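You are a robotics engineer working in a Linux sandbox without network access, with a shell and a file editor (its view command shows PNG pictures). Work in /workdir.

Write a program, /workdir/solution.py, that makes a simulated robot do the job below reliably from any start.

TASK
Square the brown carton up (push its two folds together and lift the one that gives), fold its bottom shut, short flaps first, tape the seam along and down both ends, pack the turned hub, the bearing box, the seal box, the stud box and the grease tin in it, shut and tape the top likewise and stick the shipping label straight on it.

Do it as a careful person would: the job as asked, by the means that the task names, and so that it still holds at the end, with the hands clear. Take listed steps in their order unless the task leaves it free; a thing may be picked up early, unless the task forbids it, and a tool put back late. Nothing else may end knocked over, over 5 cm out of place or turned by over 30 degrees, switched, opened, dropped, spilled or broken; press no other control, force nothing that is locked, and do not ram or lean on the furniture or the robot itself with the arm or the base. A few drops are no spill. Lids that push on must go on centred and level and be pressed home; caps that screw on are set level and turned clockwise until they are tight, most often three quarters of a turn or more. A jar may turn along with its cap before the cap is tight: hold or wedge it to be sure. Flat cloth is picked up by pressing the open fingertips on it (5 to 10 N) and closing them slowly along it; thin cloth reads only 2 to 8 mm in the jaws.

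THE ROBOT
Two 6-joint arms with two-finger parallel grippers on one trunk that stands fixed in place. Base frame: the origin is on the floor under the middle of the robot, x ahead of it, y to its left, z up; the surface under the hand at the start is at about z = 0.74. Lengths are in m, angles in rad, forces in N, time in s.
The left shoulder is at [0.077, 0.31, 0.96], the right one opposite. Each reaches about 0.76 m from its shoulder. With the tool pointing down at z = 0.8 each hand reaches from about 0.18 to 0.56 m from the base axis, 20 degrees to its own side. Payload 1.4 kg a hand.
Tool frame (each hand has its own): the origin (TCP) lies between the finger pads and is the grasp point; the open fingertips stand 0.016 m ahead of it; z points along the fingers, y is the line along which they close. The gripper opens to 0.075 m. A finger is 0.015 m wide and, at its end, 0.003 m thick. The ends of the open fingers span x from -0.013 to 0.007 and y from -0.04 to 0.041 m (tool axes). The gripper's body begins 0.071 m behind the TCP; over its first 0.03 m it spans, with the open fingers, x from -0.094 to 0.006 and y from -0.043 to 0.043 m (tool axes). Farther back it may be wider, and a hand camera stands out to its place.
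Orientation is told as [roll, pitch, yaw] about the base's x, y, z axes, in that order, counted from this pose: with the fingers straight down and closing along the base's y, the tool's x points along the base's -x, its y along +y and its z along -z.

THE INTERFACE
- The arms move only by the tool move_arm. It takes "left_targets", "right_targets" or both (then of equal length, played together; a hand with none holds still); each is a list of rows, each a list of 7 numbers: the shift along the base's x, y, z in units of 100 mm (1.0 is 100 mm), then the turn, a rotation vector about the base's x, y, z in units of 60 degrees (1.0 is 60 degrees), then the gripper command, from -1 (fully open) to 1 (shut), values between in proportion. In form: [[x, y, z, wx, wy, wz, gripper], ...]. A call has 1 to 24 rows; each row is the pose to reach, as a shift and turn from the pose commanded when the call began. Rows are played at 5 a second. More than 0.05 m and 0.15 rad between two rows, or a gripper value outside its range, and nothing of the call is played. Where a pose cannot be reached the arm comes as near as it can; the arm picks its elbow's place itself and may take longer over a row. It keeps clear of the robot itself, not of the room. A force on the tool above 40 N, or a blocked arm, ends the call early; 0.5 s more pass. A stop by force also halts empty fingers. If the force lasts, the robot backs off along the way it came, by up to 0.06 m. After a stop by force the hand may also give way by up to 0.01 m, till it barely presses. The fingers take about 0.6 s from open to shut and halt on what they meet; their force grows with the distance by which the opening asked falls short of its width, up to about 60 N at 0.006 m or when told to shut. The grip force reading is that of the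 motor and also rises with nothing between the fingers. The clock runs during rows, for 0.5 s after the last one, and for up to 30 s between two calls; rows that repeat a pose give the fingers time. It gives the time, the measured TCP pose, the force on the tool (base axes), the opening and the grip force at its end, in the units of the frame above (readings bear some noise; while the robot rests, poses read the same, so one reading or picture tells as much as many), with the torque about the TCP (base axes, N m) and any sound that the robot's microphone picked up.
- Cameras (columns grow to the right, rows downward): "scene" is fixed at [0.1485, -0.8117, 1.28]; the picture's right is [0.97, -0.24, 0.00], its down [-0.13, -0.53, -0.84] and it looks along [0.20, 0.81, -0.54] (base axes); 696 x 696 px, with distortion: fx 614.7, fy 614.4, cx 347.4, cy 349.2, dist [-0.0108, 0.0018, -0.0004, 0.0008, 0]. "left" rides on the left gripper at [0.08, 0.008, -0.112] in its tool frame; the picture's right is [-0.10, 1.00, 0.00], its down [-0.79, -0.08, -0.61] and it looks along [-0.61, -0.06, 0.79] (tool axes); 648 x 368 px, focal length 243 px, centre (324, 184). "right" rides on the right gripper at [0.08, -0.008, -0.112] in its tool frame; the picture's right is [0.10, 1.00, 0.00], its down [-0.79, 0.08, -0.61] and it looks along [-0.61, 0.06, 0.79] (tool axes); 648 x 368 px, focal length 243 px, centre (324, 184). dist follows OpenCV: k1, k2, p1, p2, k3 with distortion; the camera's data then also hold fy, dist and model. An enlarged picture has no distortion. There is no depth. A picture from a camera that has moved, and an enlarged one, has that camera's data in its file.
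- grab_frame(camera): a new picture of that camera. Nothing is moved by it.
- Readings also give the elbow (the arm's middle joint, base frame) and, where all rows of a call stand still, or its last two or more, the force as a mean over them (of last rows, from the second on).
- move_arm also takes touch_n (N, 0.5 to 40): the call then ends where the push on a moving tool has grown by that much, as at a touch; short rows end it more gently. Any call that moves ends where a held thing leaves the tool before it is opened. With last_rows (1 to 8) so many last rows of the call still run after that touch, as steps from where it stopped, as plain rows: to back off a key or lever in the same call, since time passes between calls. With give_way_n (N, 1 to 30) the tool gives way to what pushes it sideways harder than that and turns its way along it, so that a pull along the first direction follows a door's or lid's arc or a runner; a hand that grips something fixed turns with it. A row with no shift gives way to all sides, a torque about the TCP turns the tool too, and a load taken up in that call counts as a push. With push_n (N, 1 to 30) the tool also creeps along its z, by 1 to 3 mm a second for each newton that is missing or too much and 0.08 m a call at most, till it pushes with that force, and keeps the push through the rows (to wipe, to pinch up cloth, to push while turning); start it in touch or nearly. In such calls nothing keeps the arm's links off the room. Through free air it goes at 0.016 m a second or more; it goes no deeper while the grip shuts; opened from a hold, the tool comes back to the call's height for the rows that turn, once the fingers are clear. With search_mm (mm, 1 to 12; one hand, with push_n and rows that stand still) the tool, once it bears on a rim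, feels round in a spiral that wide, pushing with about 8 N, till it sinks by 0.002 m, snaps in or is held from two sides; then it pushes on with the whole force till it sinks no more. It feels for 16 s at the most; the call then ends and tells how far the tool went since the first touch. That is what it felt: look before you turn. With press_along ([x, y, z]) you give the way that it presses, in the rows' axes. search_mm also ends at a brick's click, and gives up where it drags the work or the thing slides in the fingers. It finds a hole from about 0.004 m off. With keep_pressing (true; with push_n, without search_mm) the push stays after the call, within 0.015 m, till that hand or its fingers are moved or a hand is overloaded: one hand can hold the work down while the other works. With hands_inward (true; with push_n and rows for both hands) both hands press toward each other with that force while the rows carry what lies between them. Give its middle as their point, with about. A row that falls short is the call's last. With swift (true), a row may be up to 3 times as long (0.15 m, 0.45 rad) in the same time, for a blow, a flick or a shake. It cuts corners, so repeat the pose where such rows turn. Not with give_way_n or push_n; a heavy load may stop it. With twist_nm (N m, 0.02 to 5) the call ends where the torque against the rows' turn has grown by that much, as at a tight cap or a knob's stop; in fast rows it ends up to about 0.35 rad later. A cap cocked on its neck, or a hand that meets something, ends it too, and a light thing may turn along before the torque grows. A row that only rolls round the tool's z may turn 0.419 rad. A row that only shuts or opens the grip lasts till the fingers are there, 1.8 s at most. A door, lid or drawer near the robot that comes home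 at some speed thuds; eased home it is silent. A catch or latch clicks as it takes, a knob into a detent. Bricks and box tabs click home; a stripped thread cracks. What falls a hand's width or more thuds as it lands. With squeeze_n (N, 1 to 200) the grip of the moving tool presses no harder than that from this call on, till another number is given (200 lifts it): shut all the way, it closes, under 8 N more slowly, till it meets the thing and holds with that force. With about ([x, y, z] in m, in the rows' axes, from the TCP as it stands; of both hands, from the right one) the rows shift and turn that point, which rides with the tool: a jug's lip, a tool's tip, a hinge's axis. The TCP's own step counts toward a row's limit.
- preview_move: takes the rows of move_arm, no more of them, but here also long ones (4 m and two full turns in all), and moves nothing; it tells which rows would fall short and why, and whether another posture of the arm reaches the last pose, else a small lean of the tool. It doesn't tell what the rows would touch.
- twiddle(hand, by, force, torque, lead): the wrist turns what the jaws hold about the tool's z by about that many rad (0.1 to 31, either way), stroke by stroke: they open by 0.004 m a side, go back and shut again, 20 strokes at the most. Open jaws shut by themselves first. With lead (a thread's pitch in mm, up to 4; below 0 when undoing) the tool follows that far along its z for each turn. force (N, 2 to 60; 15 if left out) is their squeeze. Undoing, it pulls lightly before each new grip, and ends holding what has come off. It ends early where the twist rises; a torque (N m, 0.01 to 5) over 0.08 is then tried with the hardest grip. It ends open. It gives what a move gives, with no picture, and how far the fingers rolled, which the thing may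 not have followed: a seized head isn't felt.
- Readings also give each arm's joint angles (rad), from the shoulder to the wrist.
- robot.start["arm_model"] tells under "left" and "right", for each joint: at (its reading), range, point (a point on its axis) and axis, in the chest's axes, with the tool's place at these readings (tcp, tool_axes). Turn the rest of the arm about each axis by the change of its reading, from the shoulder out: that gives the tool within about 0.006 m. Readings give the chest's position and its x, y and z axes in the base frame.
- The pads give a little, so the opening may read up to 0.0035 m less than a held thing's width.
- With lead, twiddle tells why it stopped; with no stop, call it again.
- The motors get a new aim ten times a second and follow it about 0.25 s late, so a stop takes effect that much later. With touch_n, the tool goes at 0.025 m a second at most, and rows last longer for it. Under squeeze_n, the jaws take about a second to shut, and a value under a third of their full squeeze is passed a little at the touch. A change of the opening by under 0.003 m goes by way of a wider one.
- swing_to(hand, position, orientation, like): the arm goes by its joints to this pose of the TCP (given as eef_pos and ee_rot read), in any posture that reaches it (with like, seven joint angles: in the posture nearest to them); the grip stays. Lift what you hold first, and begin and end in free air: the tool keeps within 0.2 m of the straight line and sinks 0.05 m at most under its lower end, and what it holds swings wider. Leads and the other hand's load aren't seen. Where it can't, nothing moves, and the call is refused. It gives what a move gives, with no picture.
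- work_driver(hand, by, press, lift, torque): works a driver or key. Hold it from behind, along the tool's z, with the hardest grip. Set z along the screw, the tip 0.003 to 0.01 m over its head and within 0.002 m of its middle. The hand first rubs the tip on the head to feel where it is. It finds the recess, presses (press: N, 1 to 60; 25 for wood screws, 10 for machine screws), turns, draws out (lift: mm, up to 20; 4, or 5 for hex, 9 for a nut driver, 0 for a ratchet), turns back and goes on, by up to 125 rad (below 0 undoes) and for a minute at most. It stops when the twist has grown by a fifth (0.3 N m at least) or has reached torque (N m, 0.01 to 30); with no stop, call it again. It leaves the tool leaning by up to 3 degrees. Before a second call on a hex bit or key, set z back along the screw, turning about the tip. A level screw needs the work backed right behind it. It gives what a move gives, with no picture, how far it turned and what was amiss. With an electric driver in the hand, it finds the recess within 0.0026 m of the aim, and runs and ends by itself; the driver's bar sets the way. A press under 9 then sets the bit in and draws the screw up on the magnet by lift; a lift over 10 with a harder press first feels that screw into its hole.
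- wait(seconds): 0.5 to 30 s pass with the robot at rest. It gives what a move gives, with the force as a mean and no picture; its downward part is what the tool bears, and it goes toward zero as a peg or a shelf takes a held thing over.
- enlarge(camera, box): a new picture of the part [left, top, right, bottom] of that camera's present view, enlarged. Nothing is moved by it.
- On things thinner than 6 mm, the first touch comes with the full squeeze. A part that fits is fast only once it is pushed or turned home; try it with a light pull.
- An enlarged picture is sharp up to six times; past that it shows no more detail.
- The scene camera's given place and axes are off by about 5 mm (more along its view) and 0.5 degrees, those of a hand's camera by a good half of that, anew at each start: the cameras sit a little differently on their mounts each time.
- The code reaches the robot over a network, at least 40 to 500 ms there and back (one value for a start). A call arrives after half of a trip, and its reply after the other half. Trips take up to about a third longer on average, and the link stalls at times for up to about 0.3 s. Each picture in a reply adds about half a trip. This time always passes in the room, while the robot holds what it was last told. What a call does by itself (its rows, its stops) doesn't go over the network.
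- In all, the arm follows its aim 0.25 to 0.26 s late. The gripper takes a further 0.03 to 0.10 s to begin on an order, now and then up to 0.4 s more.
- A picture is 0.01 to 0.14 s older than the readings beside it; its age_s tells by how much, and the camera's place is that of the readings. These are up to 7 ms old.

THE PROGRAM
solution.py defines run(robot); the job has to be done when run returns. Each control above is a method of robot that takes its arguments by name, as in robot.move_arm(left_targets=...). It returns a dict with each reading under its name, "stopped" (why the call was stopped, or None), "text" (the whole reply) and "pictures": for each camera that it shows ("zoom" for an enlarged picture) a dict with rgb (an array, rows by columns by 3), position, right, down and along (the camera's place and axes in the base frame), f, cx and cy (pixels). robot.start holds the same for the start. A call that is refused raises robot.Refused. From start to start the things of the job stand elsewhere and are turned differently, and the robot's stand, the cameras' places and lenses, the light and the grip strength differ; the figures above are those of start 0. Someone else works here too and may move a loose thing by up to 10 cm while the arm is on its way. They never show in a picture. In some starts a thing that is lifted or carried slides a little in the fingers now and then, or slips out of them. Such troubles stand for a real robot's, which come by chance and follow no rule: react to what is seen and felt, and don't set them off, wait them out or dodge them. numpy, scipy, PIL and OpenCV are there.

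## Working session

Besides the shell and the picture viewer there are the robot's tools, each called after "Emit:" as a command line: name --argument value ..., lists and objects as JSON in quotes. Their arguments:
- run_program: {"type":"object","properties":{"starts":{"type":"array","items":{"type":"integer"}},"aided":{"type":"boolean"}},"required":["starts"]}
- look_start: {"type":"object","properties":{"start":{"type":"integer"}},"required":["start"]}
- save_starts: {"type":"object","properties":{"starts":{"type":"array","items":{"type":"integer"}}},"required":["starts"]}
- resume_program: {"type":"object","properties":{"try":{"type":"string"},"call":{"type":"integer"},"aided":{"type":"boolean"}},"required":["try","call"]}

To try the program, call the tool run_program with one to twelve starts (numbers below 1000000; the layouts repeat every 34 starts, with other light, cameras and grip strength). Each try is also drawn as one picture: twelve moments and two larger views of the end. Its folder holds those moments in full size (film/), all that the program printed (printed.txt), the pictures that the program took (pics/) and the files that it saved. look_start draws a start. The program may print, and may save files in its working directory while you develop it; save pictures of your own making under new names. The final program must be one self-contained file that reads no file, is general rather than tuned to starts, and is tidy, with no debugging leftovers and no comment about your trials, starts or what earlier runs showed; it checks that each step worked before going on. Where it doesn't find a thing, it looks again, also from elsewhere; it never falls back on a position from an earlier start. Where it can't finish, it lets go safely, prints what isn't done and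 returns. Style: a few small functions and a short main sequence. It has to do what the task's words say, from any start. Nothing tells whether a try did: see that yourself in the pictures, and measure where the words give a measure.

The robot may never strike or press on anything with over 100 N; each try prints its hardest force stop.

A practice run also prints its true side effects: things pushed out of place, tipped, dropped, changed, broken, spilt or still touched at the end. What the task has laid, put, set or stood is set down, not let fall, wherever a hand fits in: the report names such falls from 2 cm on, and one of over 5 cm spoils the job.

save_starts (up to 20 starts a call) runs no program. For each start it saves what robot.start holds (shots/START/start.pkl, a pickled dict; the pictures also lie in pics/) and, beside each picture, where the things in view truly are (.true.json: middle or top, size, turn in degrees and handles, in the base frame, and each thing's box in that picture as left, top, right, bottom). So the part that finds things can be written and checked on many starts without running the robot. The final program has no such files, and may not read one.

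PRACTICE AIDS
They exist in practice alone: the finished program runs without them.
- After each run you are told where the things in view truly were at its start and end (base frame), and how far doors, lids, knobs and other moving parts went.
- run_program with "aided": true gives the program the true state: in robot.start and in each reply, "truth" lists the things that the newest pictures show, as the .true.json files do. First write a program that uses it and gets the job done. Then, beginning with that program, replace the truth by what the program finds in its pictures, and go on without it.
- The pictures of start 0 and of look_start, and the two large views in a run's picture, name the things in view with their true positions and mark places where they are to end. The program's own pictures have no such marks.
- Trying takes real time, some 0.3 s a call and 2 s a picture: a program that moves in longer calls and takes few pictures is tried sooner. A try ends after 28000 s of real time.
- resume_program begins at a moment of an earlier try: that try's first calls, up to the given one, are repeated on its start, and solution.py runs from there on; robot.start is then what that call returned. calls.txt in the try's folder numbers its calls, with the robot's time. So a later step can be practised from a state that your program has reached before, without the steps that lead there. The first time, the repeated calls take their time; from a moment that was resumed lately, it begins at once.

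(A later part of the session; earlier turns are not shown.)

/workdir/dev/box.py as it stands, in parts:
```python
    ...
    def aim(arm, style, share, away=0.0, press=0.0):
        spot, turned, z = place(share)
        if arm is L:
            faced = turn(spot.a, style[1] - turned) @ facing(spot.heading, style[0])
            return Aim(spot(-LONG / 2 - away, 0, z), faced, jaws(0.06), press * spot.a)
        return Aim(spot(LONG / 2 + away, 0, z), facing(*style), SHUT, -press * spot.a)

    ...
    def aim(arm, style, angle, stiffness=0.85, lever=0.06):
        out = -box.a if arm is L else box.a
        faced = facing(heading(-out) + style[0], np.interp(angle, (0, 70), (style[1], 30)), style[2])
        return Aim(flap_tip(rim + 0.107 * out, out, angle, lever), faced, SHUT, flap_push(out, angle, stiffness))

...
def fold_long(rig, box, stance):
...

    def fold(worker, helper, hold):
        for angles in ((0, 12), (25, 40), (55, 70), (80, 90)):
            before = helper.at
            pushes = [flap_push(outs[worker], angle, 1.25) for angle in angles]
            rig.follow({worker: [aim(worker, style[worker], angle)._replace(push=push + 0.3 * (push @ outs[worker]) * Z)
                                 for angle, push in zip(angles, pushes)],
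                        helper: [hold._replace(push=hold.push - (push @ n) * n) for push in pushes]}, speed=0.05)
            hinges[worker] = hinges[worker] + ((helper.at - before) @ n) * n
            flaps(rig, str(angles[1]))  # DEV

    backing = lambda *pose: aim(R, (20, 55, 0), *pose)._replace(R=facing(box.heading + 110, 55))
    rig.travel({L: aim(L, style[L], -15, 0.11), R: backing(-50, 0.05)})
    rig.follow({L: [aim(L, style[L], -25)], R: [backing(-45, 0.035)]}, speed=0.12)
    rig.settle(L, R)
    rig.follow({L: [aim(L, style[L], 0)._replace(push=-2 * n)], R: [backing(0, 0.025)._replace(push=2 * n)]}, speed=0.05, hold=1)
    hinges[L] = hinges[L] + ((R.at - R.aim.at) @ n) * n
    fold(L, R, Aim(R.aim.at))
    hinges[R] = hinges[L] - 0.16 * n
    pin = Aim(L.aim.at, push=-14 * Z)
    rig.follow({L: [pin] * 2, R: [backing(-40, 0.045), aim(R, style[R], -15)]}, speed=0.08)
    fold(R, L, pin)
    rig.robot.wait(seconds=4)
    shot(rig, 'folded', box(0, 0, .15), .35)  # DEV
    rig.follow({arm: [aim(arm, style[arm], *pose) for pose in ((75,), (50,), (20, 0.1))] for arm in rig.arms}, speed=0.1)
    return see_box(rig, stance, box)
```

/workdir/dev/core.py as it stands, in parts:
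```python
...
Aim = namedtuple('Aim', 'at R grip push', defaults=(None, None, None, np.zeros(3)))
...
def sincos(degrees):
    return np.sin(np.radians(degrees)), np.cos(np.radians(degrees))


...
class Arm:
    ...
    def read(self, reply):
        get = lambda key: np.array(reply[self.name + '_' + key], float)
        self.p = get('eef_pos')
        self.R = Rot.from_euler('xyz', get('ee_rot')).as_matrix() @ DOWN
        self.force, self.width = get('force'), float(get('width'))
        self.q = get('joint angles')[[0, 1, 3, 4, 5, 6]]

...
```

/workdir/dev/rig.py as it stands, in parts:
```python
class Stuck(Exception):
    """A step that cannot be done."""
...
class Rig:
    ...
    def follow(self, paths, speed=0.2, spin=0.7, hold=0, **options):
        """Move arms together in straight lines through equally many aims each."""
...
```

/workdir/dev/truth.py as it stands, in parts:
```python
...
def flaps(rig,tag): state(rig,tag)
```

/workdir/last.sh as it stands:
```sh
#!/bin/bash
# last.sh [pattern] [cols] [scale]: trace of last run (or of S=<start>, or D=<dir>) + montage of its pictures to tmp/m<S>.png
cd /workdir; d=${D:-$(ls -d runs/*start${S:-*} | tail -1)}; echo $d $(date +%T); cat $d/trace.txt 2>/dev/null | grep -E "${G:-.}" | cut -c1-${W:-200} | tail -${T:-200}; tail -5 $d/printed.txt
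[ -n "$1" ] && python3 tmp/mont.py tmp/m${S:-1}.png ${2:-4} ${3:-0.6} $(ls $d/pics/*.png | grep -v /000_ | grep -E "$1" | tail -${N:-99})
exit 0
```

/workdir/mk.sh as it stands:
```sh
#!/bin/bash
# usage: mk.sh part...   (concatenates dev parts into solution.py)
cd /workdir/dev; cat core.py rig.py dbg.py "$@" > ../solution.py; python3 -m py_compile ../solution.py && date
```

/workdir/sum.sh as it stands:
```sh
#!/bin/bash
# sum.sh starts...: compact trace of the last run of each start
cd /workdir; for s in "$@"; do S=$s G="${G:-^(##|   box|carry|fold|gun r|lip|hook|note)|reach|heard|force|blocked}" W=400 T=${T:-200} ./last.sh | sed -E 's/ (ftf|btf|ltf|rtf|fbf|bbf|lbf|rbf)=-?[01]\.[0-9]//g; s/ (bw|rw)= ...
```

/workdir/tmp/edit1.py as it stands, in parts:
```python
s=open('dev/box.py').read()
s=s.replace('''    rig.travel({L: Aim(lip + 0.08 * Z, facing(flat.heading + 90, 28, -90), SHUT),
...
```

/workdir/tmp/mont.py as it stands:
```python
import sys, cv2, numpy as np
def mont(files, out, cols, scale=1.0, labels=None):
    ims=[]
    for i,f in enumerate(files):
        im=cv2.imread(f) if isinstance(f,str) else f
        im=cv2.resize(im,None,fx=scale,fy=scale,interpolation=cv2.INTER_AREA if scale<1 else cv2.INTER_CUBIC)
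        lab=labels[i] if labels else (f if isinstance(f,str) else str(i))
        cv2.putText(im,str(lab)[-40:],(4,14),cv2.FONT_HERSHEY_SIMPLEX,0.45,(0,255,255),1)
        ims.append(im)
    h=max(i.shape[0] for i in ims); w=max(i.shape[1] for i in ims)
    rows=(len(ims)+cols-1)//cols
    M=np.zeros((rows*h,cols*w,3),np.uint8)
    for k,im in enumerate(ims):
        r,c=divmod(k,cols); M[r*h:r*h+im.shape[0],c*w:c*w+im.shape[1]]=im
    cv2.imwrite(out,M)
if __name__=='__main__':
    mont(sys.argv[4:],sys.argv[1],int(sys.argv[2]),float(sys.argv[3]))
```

View /workdir/tmp/m59.png

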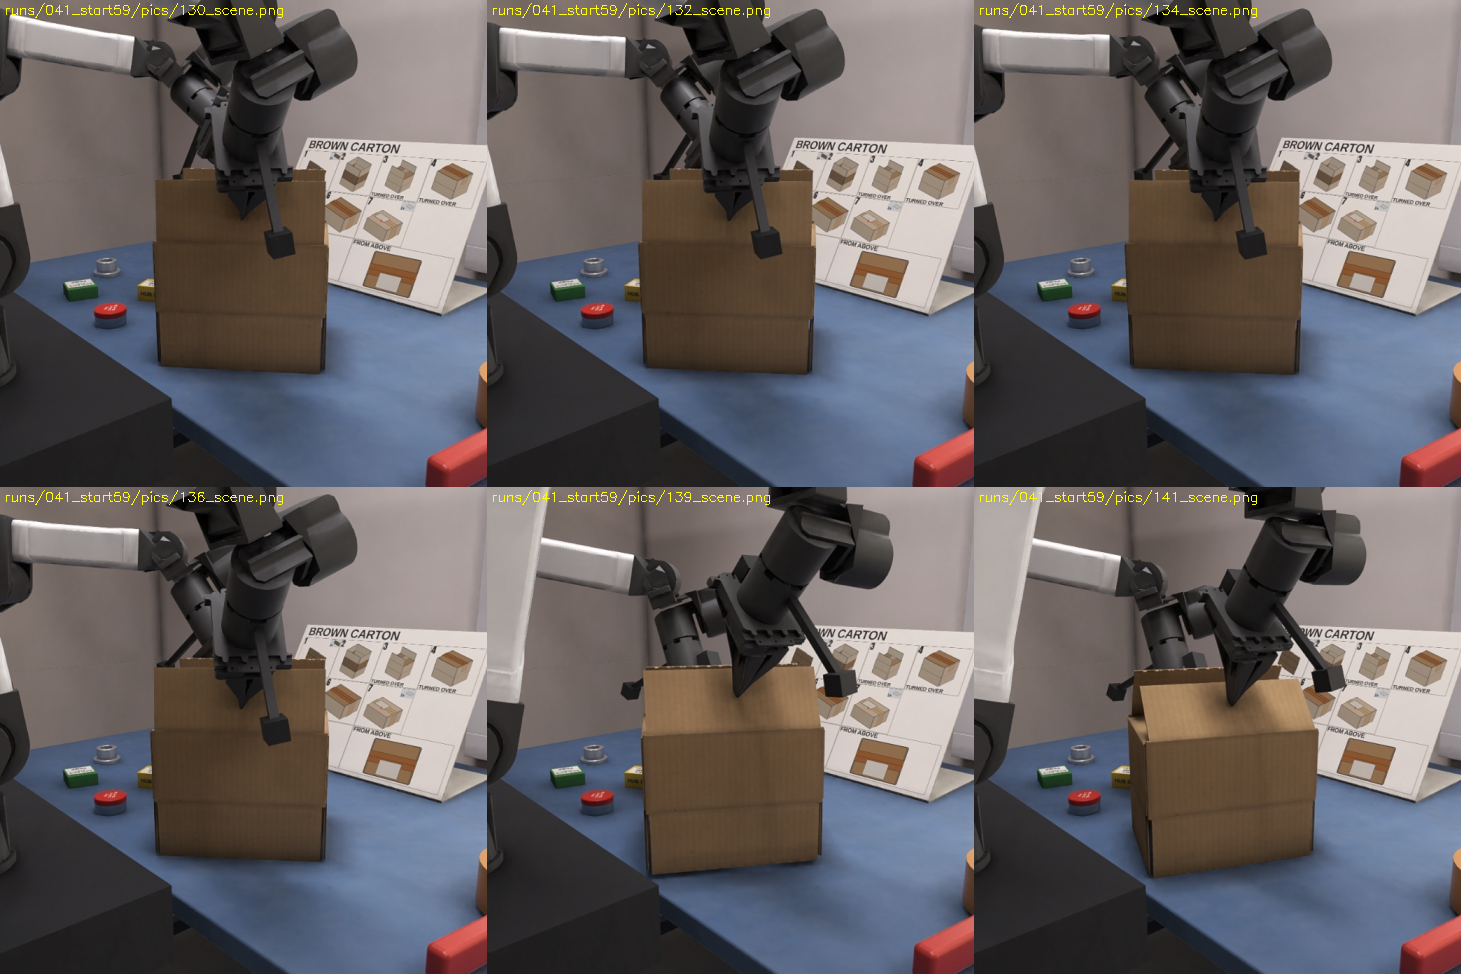

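```bash
cd /workdir; python3 - <<'E'
s=open('dev/box.py').read()
a=s.index('    def fold(worker, helper, hold):'); b=s.index('    backing = lambda')
s=s[:a]+'''    def fold(worker, helper, hold):
        out, angle, force, start = outs[worker], 0.0, 6.0, hinges[worker] - (helper.at @ n) * n
        for _ in range(9):
            sine, cosine = sincos(min(angle + 5, 90))
            rig.follow({worker: [aim(worker, style[worker], min(angle + 25, 90), 0.062)._replace(
                                     push=-force * (cosine * out + sine * Z))],
                        helper: [hold._replace(push=hold.push + force * cosine * out)]}, speed=0.05, hold=1)
            hinges[worker] = start + (helper.at @ n) * n
            reach = worker.at - hinges[worker]
            before, angle = angle, max(np.degrees(np.arctan2(-reach @ out, reach[2])), 0)
            flaps(rig, '%.0f %.0f r%.3f' % (angle, force, np.hypot(reach @ out, reach[2])))  # DEV
            if angle > 80:
                return
            force += 2 if angle < before + 10 else 0.5
        raise Stuck('a long flap does not fold')

'''+s[b:]
s=s.replace("    pin = Aim(L.aim.at, push=-14 * Z)\n","    pin = aim(L, style[L], 90, 0.057)._replace(push=-14 * Z)\n")
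open('dev/box.py','w').write(s)
E
./mk.sh truth.py box.py tape.py e.py
```

```text
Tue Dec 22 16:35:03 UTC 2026
```

Emit:
resume_program --try "runs/037_start59" --call 89 --aided true

```text
start 59: the program crashed; ended at 207 s after 27 calls; force stops 0; side effects: kit carton back bottom is still touched; kit carton front bottom is still touched; picture: runs/042_start59/film.png
truly, at the start (base frame, m): brown carton middle [0.458, -0.148, 0.742], turned -90.0 degrees; turned hub middle [0.463, 0.252, 0.755], turned 162.0 degrees; brown carton inside top [0.418, -0.148, 0.818], turned -90.0 degrees; bearing box middle [0.614, 0.219, 0.75], turned 138.0 degrees; seal box middle [0.363, 0.161, 0.751], turned 166.0 degrees; stud box middle [0.463, 0.052, 0.754], turned -57.0 degrees; grease tin middle [0.339, 0.003, 0.753], turned -130.0 degrees; shipping label middle [0.604, 0.104, 0.815], turned -95.0 degrees; brown carton back bottom flap middle [0.375, -0.299, 0.751], turned to 0.0 degrees (shut 90.0, open 0.0); brown carton front bottom flap middle [0.374, -0.149, 0.742], turned to 0.0 degrees (shut 90.0, open 0.0); brown carton left bottom flap middle [0.377, -0.118, 0.748], turned to 0.0 degrees (shut 90.0, open 0.0); brown carton back wall middle [0.459, -0.298, 0.751], turned to 178.0 degrees (shut 90.0, open 0.0); brown carton right bottom flap middle [0.379, -0.329, 0.744], turned to -0.0 degrees (shut 90.0, open 0.0); brown carton left wall middle [0.457, -0.118, 0.748], turned to 2.0 degrees (shut 90.0, open 0.0); brown carton right wall middle [0.459, -0.328, 0.744], turned to 2.0 degrees (shut 90.0, open 0.0); brown carton back top flap middle [0.542, -0.297, 0.751], turned to 0.0 degrees (shut 90.0, open 0.0)
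truly, at the end (base frame, m): brown carton middle [0.379, -0.272, 0.861], turned -42.0 degrees; turned hub middle [0.463, 0.252, 0.755], turned 162.0 degrees; seal box middle [0.363, 0.161, 0.751], turned 166.0 degrees; stud box middle [0.463, 0.052, 0.754], turned -57.0 degrees; grease tin middle [0.339, 0.003, 0.753], turned -130.0 degrees; brown carton front bottom flap middle [0.391, -0.259, 0.941], turned to 27.8 degrees (shut 90.0, open 0.0); brown carton back bottom flap middle [0.464, -0.188, 0.923], turned to 65.2 degrees (shut 90.0, open 0.0); brown carton back wall middle [0.487, -0.163, 0.861], turned to 92.6 degrees (shut 90.0, open 0.0); brown carton left bottom flap middle [0.381, -0.172, 0.904], turned to 89.4 degrees (shut 90.0, open 0.0); brown carton right bottom flap middle [0.485, -0.263, 0.903], turned to 89.6 degrees (shut 90.0, open 0.0); brown carton left wall middle [0.354, -0.145, 0.861], turned to 87.4 degrees (shut 90.0, open 0.0); brown carton right wall middle [0.512, -0.289, 0.861], turned to 87.4 degrees (shut 90.0, open 0.0); brown carton back top flap middle [0.487, -0.163, 0.778], turned to -0.6 degrees (shut 90.0, open 0.0); brown carton front top flap middle [0.379, -0.272, 0.778], turned to -0.3 degrees (shut 90.0, open 0.0); brown carton left top flap middle [0.354, -0.145, 0.782], turned to 0.0 degrees (shut 90.0, open 0.0); brown carton right top flap middle [0.512, -0.29, 0.782], turned to -0.0 degrees (shut 90.0, open 0.0)
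truly, parts that move: brown carton back bottom flap turns from 90 (shut) to 0 (open) degrees: 0 at the start, 0 to 65.4 on the way, 65.2 at the end; brown carton front bottom flap turns from 90 (shut) to 0 (open) degrees: 0 at the start, 0 to 35.7 on the way, 27.8 at the end; brown carton left bottom flap turns from 90 (shut) to 0 (open) degrees: 0 at the start, 0 to 89.4 on the way, 89.4 at the end; brown carton back wall turns from 90 (shut) to 0 (open) degrees: 178 at the start, 87.6 to 178 on the way, 92.6 at the end; brown carton right bottom flap turns from 90 (shut) to 0 (open) degrees: -0 at the start, -0 to 89.7 on the way, 89.6 at the end; brown carton left wall turns from 90 (shut) to 0 (open) degrees: 2 at the start, 2 to 92.4 on the way, 87.4 at the end; brown carton right wall turns from 90 (shut) to 0 (open) degrees: 2 at the start, 2 to 92.4 on the way, 87.4 at the end; brown carton back top flap turns from 90 (shut) to 0 (open) degrees: 0 at the start, -2.6 to 0.9 on the way, -0.6 at the end
Traceback (most recent call last):
  File "solution.py", line 898, in run
    box=fold_long(rig,box,'down')
  File "solution.py", line 744, in fold_long
    fold(L, R, Aim(R.aim.at))
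    ~~~~^^^^^^^^^^^^^^^^^^^^^
  File "solution.py", line 736, in fold
    raise Stuck('a long flap does not fold')
<run_path>.Stuck: a long flap does not fold
```

```bash
cd /workdir; ./sum.sh 59
```

```text
runs/042_start59 16:36:05
## 117 down z0.861 tilt 90 lbf=88.7 lw=91.5 rbf=89.2 | box [ 0.447 -0.203] -51.0 off [7. 4.] -1
fold left (55, 65, 0) 0.06
fold right (45, 55, 0) 0.06
## 128 26 6 r0.062 z0.861 tilt 90 bbf=13.8 fbf=8.6 lbf=88.7 lw=87.4 rbf=89.2
## 130 38 6 r0.054 z0.861 tilt 90 bbf=23.6 fbf=9.4 lbf=88.7 lw=87.4 rbf=89.2
## 132 42 7 r0.053 z0.861 tilt 90 bbf=26.6 fbf=9.5 lbf=88.7 lw=87.4 rbf=89.2
## 134 52 9 r0.043 z0.861 tilt 90 bbf=28.2 btf=-2.6 fbf=13.5 ftf=2.4 lbf=88.7 lw=87.4 rbf=89.2
## 136 53 10 r0.041 z0.861 tilt 90 bbf=28.2 btf=-2.6 fbf=12.4 ftf=2.4 lbf=88.7 lw=87.4 rbf=89.2
L t194 at 500,-167,943 e 48,10,21 d -2,-9,5 F 2,1,0 w0.3 stopped in row 3 (left hand): the arm was blocked; the commanded pose is now the measured one stops so far:1 stop
R t194 at 382,-257,934 e -3,-4,0 d 0,1,-1 F -1,-1,2 w0.1 stopped in row 3 (left hand): the arm was blocked; the commanded pose is now the measured one stops so far:1 stop
## 138 18 12 r0.036 z0.861 tilt 90 bbf=13.8 lbf=88.7 lw=87.5 rbf=89.2
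## 140 64 14 r0.065 z0.861 tilt 90 bbf=34.4 btf=-2.5 fbf=35.7 lbf=88.6 lw=92.4
L t202 at 479,-176,943 e 30,-5,32 d -5,-6,1 F 1,3,1 w0.3 stopped in row 12 (left hand): the arm was blocked (hand on something outside); the commanded pose is now the mea
R t202 at 392,-261,932 e 7,-8,-2 d -2,-1,-1 F -2,-3,3 w0.1 stopped in row 12 (left hand): the arm was blocked (hand on something outside); the commanded pose is now the m
## 142 49 14 r0.051 z0.861 tilt 90 bbf=24.5 fbf=30.4 lbf=88.6 lw=88.7
L t207 at 470,-190,934 e 16,-12,8 d -3,-4,0 F -1,4,2 w0.3 stopped in row 16 (left hand): the arm was blocked (hand on something outside); the commanded pose is now the me
R t207 at 391,-262,932 e 6,-8,-2 d -2,-1,-1 F -2,-2,2 w0.1 stopped in row 16 (left hand): the arm was blocked (hand on something outside); the commanded pose is now the m
## 144 65 16 r0.059 z0.861 tilt 90 bbf=65.2 fbf=27.8 lbf=89.4 lw=87.4 rbf=89.7
    fold(L, R, Aim(R.aim.at))
    ~~~~^^^^^^^^^^^^^^^^^^^^^
  File "solution.py", line 736, in fold
    raise Stuck('a long flap does not fold')
<run_path>.Stuck: a long flap does not fold
```

```bash
cd /workdir; python3 - <<'E'
s=open('dev/box.py').read()
a=s.index('    def fold(worker, helper, hold):'); b=s.index('    backing = lambda')
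s=s[:a]+'''    def fold(worker, helper, hold, give):
        out, angle, force, start = outs[worker], 0.0, 5.5, hinges[worker] - (helper.at @ n) * n
        for _ in range(9):
            sine, cosine = sincos(angle)
            hinge = lambda: start + (helper.at @ n) * n - give * (0.3 + 0.7 * cosine) * out
            hinges[worker] = hinge()
            rig.follow({worker: [aim(worker, style[worker], min(angle + 22, 90), 0.064)._replace(
                                     push=-force * (cosine * out + sine * Z))],
                        helper: [hold._replace(push=hold.push + force * cosine * out)]}, speed=0.06, hold=1)
            reach = worker.at - hinge()
            before, angle = angle, max(np.degrees(np.arctan2(-reach @ out, reach[2])), 0)
            flaps(rig, '%.0f %.0f r%.3f' % (angle, force, np.hypot(reach @ out, reach[2])))  # DEV
            if angle > 80:
                return
            force = min(force + (2 if angle < before + 10 else 0.5), 12)
        raise Stuck('a long flap does not fold')

'''+s[b:]
s=s.replace("fold(L, R, Aim(R.aim.at))","fold(L, R, Aim(R.aim.at), 0.014)").replace("fold(R, L, pin)","fold(R, L, pin, 0.006)")
open('dev/box.py','w').write(s)
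E
./mk.sh truth.py box.py tape.py e.py
```

```text
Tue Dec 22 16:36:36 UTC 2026
```

Emit:
resume_program --try "runs/037_start59" --call 89 --aided true

```text
start 59: the program ran to its end; ended at 354 s after 110 calls; force stops 0; side effects: none; picture: runs/043_start59/film.png
truly, at the start (base frame, m): brown carton middle [0.458, -0.148, 0.742], turned -90.0 degrees; turned hub middle [0.463, 0.252, 0.755], turned 162.0 degrees; brown carton inside top [0.418, -0.148, 0.818], turned -90.0 degrees; bearing box middle [0.614, 0.219, 0.75], turned 138.0 degrees; seal box middle [0.363, 0.161, 0.751], turned 166.0 degrees; stud box middle [0.463, 0.052, 0.754], turned -57.0 degrees; grease tin middle [0.339, 0.003, 0.753], turned -130.0 degrees; shipping label middle [0.604, 0.104, 0.815], turned -95.0 degrees; brown carton back bottom flap middle [0.375, -0.299, 0.751], turned to 0.0 degrees (shut 90.0, open 0.0); brown carton front bottom flap middle [0.374, -0.149, 0.742], turned to 0.0 degrees (shut 90.0, open 0.0); brown carton left bottom flap middle [0.377, -0.118, 0.748], turned to 0.0 degrees (shut 90.0, open 0.0); brown carton back wall middle [0.459, -0.298, 0.751], turned to 178.0 degrees (shut 90.0, open 0.0); brown carton right bottom flap middle [0.379, -0.329, 0.744], turned to -0.0 degrees (shut 90.0, open 0.0); brown carton left wall middle [0.457, -0.118, 0.748], turned to 2.0 degrees (shut 90.0, open 0.0); brown carton right wall middle [0.459, -0.328, 0.744], turned to 2.0 degrees (shut 90.0, open 0.0); brown carton back top flap middle [0.542, -0.297, 0.751], turned to 0.0 degrees (shut 90.0, open 0.0)
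truly, at the end (base frame, m): brown carton middle [0.453, -0.105, 0.861], turned -72.0 degrees; turned hub middle [0.463, 0.252, 0.755], turned 162.0 degrees; seal box middle [0.363, 0.161, 0.751], turned 166.0 degrees; stud box middle [0.477, 0.065, 0.754], turned -35.0 degrees; grease tin middle [0.332, 0.011, 0.753], turned -130.0 degrees; shipping label middle [0.604, 0.104, 0.815], turned -95.0 degrees; red tape gun middle [0.461, -0.59, 0.769], turned 38.0 degrees; brown carton left wall middle [0.495, 0.018, 0.861], turned to 88.3 degrees (shut 90.0, open 0.0); brown carton left bottom flap middle [0.505, -0.018, 0.904], turned to 88.3 degrees (shut 90.0, open 0.0); brown carton left top flap middle [0.494, 0.018, 0.781], turned to 0.7 degrees (shut 90.0, open 0.0); brown carton front bottom flap middle [0.483, -0.096, 0.93], turned to 52.8 degrees (shut 90.0, open 0.0); brown carton back bottom flap middle [0.574, -0.07, 0.933], turned to 47.3 degrees (shut 90.0, open 0.0); brown carton back wall middle [0.601, -0.062, 0.861], turned to 91.7 degrees (shut 90.0, open 0.0); brown carton front top flap middle [0.453, -0.105, 0.778], turned to -0.6 degrees (shut 90.0, open 0.0); label feeder middle [0.636, 0.102, 0.777], turned -95.0 degrees; brown carton right bottom flap middle [0.549, -0.148, 0.904], turned to 88.6 degrees (shut 90.0, open 0.0)
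truly, parts that move: brown carton back bottom flap turns from 90 (shut) to 0 (open) degrees: 0 at the start, 0 to 90.3 on the way, 47.3 at the end; brown carton front bottom flap turns from 90 (shut) to 0 (open) degrees: 0 at the start, 0 to 90.3 on the way, 52.8 at the end; brown carton left bottom flap turns from 90 (shut) to 0 (open) degrees: 0 at the start, 0 to 90.2 on the way, 88.3 at the end; brown carton back wall turns from 90 (shut) to 0 (open) degrees: 178 at the start, 88.5 to 178 on the way, 91.7 at the end; brown carton right bottom flap turns from 90 (shut) to 0 (open) degrees: -0 at the start, -0 to 90.3 on the way, 88.6 at the end; brown carton left wall turns from 90 (shut) to 0 (open) degrees: 2 at the start, 2 to 91.5 on the way, 88.3 at the end; brown carton right wall turns from 90 (shut) to 0 (open) degrees: 2 at the start, 2 to 91.5 on the way, 88.3 at the end; brown carton back top flap turns from 90 (shut) to 0 (open) degrees: 0 at the start, 0 to 18.8 on the way, 8 at the end
```

```bash
cd /workdir; ./sum.sh 59
```

```text
runs/043_start59 16:39:56
## 117 down z0.861 tilt 90 lbf=88.7 lw=91.5 rbf=89.2 | box [ 0.447 -0.203] -51.0 off [7. 4.] -1
fold left (55, 65, 0) 0.06
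fold right (45, 55, 0) 0.06
## 129 15 6 r0.064 z0.861 tilt 88 bbf=14.3 fbf=10.7 lbf=88.7 lw=87.6 rbf=89.2
## 131 24 6 r0.060 z0.861 tilt 90 bbf=23.1 fbf=10.7 ftf=3.7 lbf=88.7 lw=87.4 rbf=89.2
## 133 44 8 r0.062 z0.861 tilt 90 bbf=47.2 fbf=11.0 ftf=3.3 lbf=88.7 lw=87.4 rbf=89.2
## 135 74 8 r0.066 z0.862 tilt 90 bbf=86.4 fbf=8.2 lbf=89.5 lw=90.0 rbf=89.5
## 137 84 9 r0.075 z0.861 tilt 90 bbf=90.3 btf=2.3 fbf=4.7 lbf=90.1 lw=91.0 rbf=90.1
## 140 27 6 r0.064 z0.861 tilt 90 bbf=90.3 btf=4.9 fbf=18.5 lbf=90.1 lw=91.0 rbf=90.1
## 142 48 6 r0.067 z0.861 tilt 90 bbf=90.3 btf=5.0 fbf=39.8 lbf=90.1 lw=91.0 rbf=90.1
## 144 68 6 r0.069 z0.861 tilt 90 bbf=90.3 btf=5.0 fbf=64.9 lbf=90.1 lw=91.0 rbf=90.1
## 146 87 7 r0.068 z0.861 tilt 90 bbf=90.3 btf=4.7 fbf=87.5 lbf=90.2 lw=91.0 rbf=90.3
## 150 down z0.861 tilt 90 bbf=53.3 fbf=50.5 lbf=88.8 lw=87.4 rbf=89.4 | box [ 0.442 -0.196] -47.0 off [-8.  0.] 4
gun rest [ 0.461 -0.586  0.74 ] 40.0 0.15
L t276 at 412,-169,943 e 10,-16,33 d -5,-4,0 F -1,0,2 w60.1 stopped in row 22 (left hand): the arm was blocked (hand on something outside); the commanded pose is now the 
## 187 down z0.861 tilt 90 bbf=70.6 fbf=65.6 lbf=89.5 lw=87.4 rbf=89.8 | box [ 0.442 -0.196] -47.0 off [0. 0.] 0
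R t291 at 442,-235,884 e -14,-24,-38 d 2,8,-4 F 2,-3,-3 w21.5  right row 4 (row 4: the arm would meet the other arm; short by 0.004 m and 0.0 rad) stops so far:1
## 196 half z0.861 tilt 90 bbf=71.4 fbf=65.5 lbf=88.8 lw=88.6 rbf=89.4
L t293 at 401,-155,939 e -83,3,9 d 14,7,41 F 0,1,4 w60.0  left row 4 (row 4: the arm would meet the other arm; short by 0.006 m and 0.0 rad) the left forearm leant on som
R t294 at 441,-233,884 e 26,-66,-38 d 13,16,-5 F 2,-4,-3 w21.5  right row 1 (row 1: the arm would meet the other arm; short by 0.009 m and 0.017 rad) the left forearm lea
## 201 steady z0.861 tilt 91 bbf=77.4 btf=18.8 fbf=90.3 ftf=-5.1 lbf=90.0 lw=87.4 rbf=90.1
## 207 finish z0.861 tilt 91 bbf=77.4 btf=18.8 fbf=90.3 ftf=-4.9 lbf=90.0 lw=87.4 rbf=90.1
## 215 down z0.861 tilt 90 bbf=53.2 btf=9.5 fbf=72.4 lbf=88.8 lw=89.1 rbf=89.3 | box [ 0.467 -0.099] -76.0 off [-54.  84.] -29
```

```bash
cd /workdir; S=59 T=45 W=110 ./last.sh '(18[7-9]|19[0-9]|20[0-9])_' 4 0.55 | head -34
```

```text
runs/043_start59 16:42:01
   box [ 0.442 -0.196] -47.0 off [0. 0.] 0
R t278 at 519,-300,841 e -12,-9,-22 d 0,4,-2 F 3,-1,-3 w21.5  stops so far:1
R t279 at 527,-292,853 e -3,-1,-10 d 0,1,-1 F -1,0,-6 w21.5  stops so far:1
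R t280 at 530,-291,861 e 0,0,-2 d 0,1,0 F -2,1,-5 w21.5  stops so far:1
R t281 at 530,-290,864 e 0,1,1 d 0,0,0 F 1,-1,-3 w21.5  stops so far:1
R t284 at 477,-243,860 e -45,39,-3 d 5,7,4 F -2,-1,-6 w21.5  stops so far:1
shot 187 start wall
R t289 at 453,-244,882 e -36,3,-40 d 2,7,-2 F 3,-2,-3 w21.5  stops so far:1
R t291 at 442,-235,884 e -14,-24,-38 d 2,8,-4 F 2,-3,-3 w21.5  right hand out of reach, approached as far as t
## 196 half front [0.323, -0.175, 0.861] yaw -48.0 tilt 90 bbf=71.4 btf=1.3 bw=91.4 fbf=65.5 ftf=0.3 lbf=88.8 
shot 196 half
L t293 at 401,-155,939 e -83,3,9 d 14,7,41 F 0,1,4 w60.0  left hand out of reach, approached as far as the arm
R t294 at 441,-233,884 e 26,-66,-38 d 13,16,-5 F 2,-4,-3 w21.5  right hand out of reach, approached as far as 
L t298 at 455,-149,910 e -28,9,0 d 7,7,2 F -8,4,25 w0.0  the left forearm leant on something, up to 4 N: stops
## 201 steady front [0.377, -0.119, 0.861] yaw -71.0 tilt 91 bbf=77.4 btf=18.8 bw=92.6 fbf=90.3 ftf=-5.1 lbf=9
shot 201 steady
R t304 at 364,-140,884 e -26,6,-31 d -2,6,1 F -1,-1,-3 w21.5  stops so far:1
R t306 at 337,-92,880 e -22,15,-24 d 0,6,2 F 0,0,-3 w21.5  stops so far:1
R t308 at 343,-128,884 e -20,-17,-18 d -5,4,-2 F -1,0,-5 w21.5  stops so far:1
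R t310 at 343,-130,844 e -20,-19,-16 d -6,4,-2 F -1,-1,-2 w21.5  stops so far:1
## 207 finish front [0.377, -0.119, 0.861] yaw -72.0 tilt 91 bbf=77.4 btf=18.8 bw=92.6 fbf=90.3 ftf=-4.9 lbf=9
shot 207 finish
R t313 at 336,-94,837 e -24,14,-23 d 0,5,3 F 0,1,-4 w21.5  stops so far:1
R t314 at 328,-83,839 e -22,15,-21 d 0,4,4 F 0,1,-5 w21.5  stops so far:1
R t316 at 313,-68,860 e -23,15,-20 d 0,4,4 F 0,-1,-5 w21.5  stops so far:1
R t317 at 301,-53,890 e -22,15,-20 d 1,3,4 F 0,-2,-4 w21.5  stops so far:1
R t318 at 301,-53,931 e -22,16,-19 d 1,3,4 F 0,0,-5 w21.5  stops so far:1
L t321 at 469,-147,942 e -14,11,-18 d 5,-1,-1 F -3,1,0 w0.0  stops so far:1
## 215 down front [0.396, -0.118, 0.861] yaw -76.0 tilt 90 bbf=53.2 btf=9.5 bw=90.9 fbf=72.4 ftf=-1.4 lbf=88.8
   box [ 0.467 -0.099] -76.0 off [-54.  84.] -29
L t327 at 350,376,990 e -10,16,-30 d 1,6,0 F -2,-1,-1 w75.0  stops so far:1
R t333 at 368,-435,984 e -15,21,-15 d 4,-1,2 F 0,0,-4 w21.5  stops so far:1
R t338 at 577,-482,870 e -7,9,-8 d -2,-5,-2 F 3,-4,-5 w21.5  stops so far:1
```

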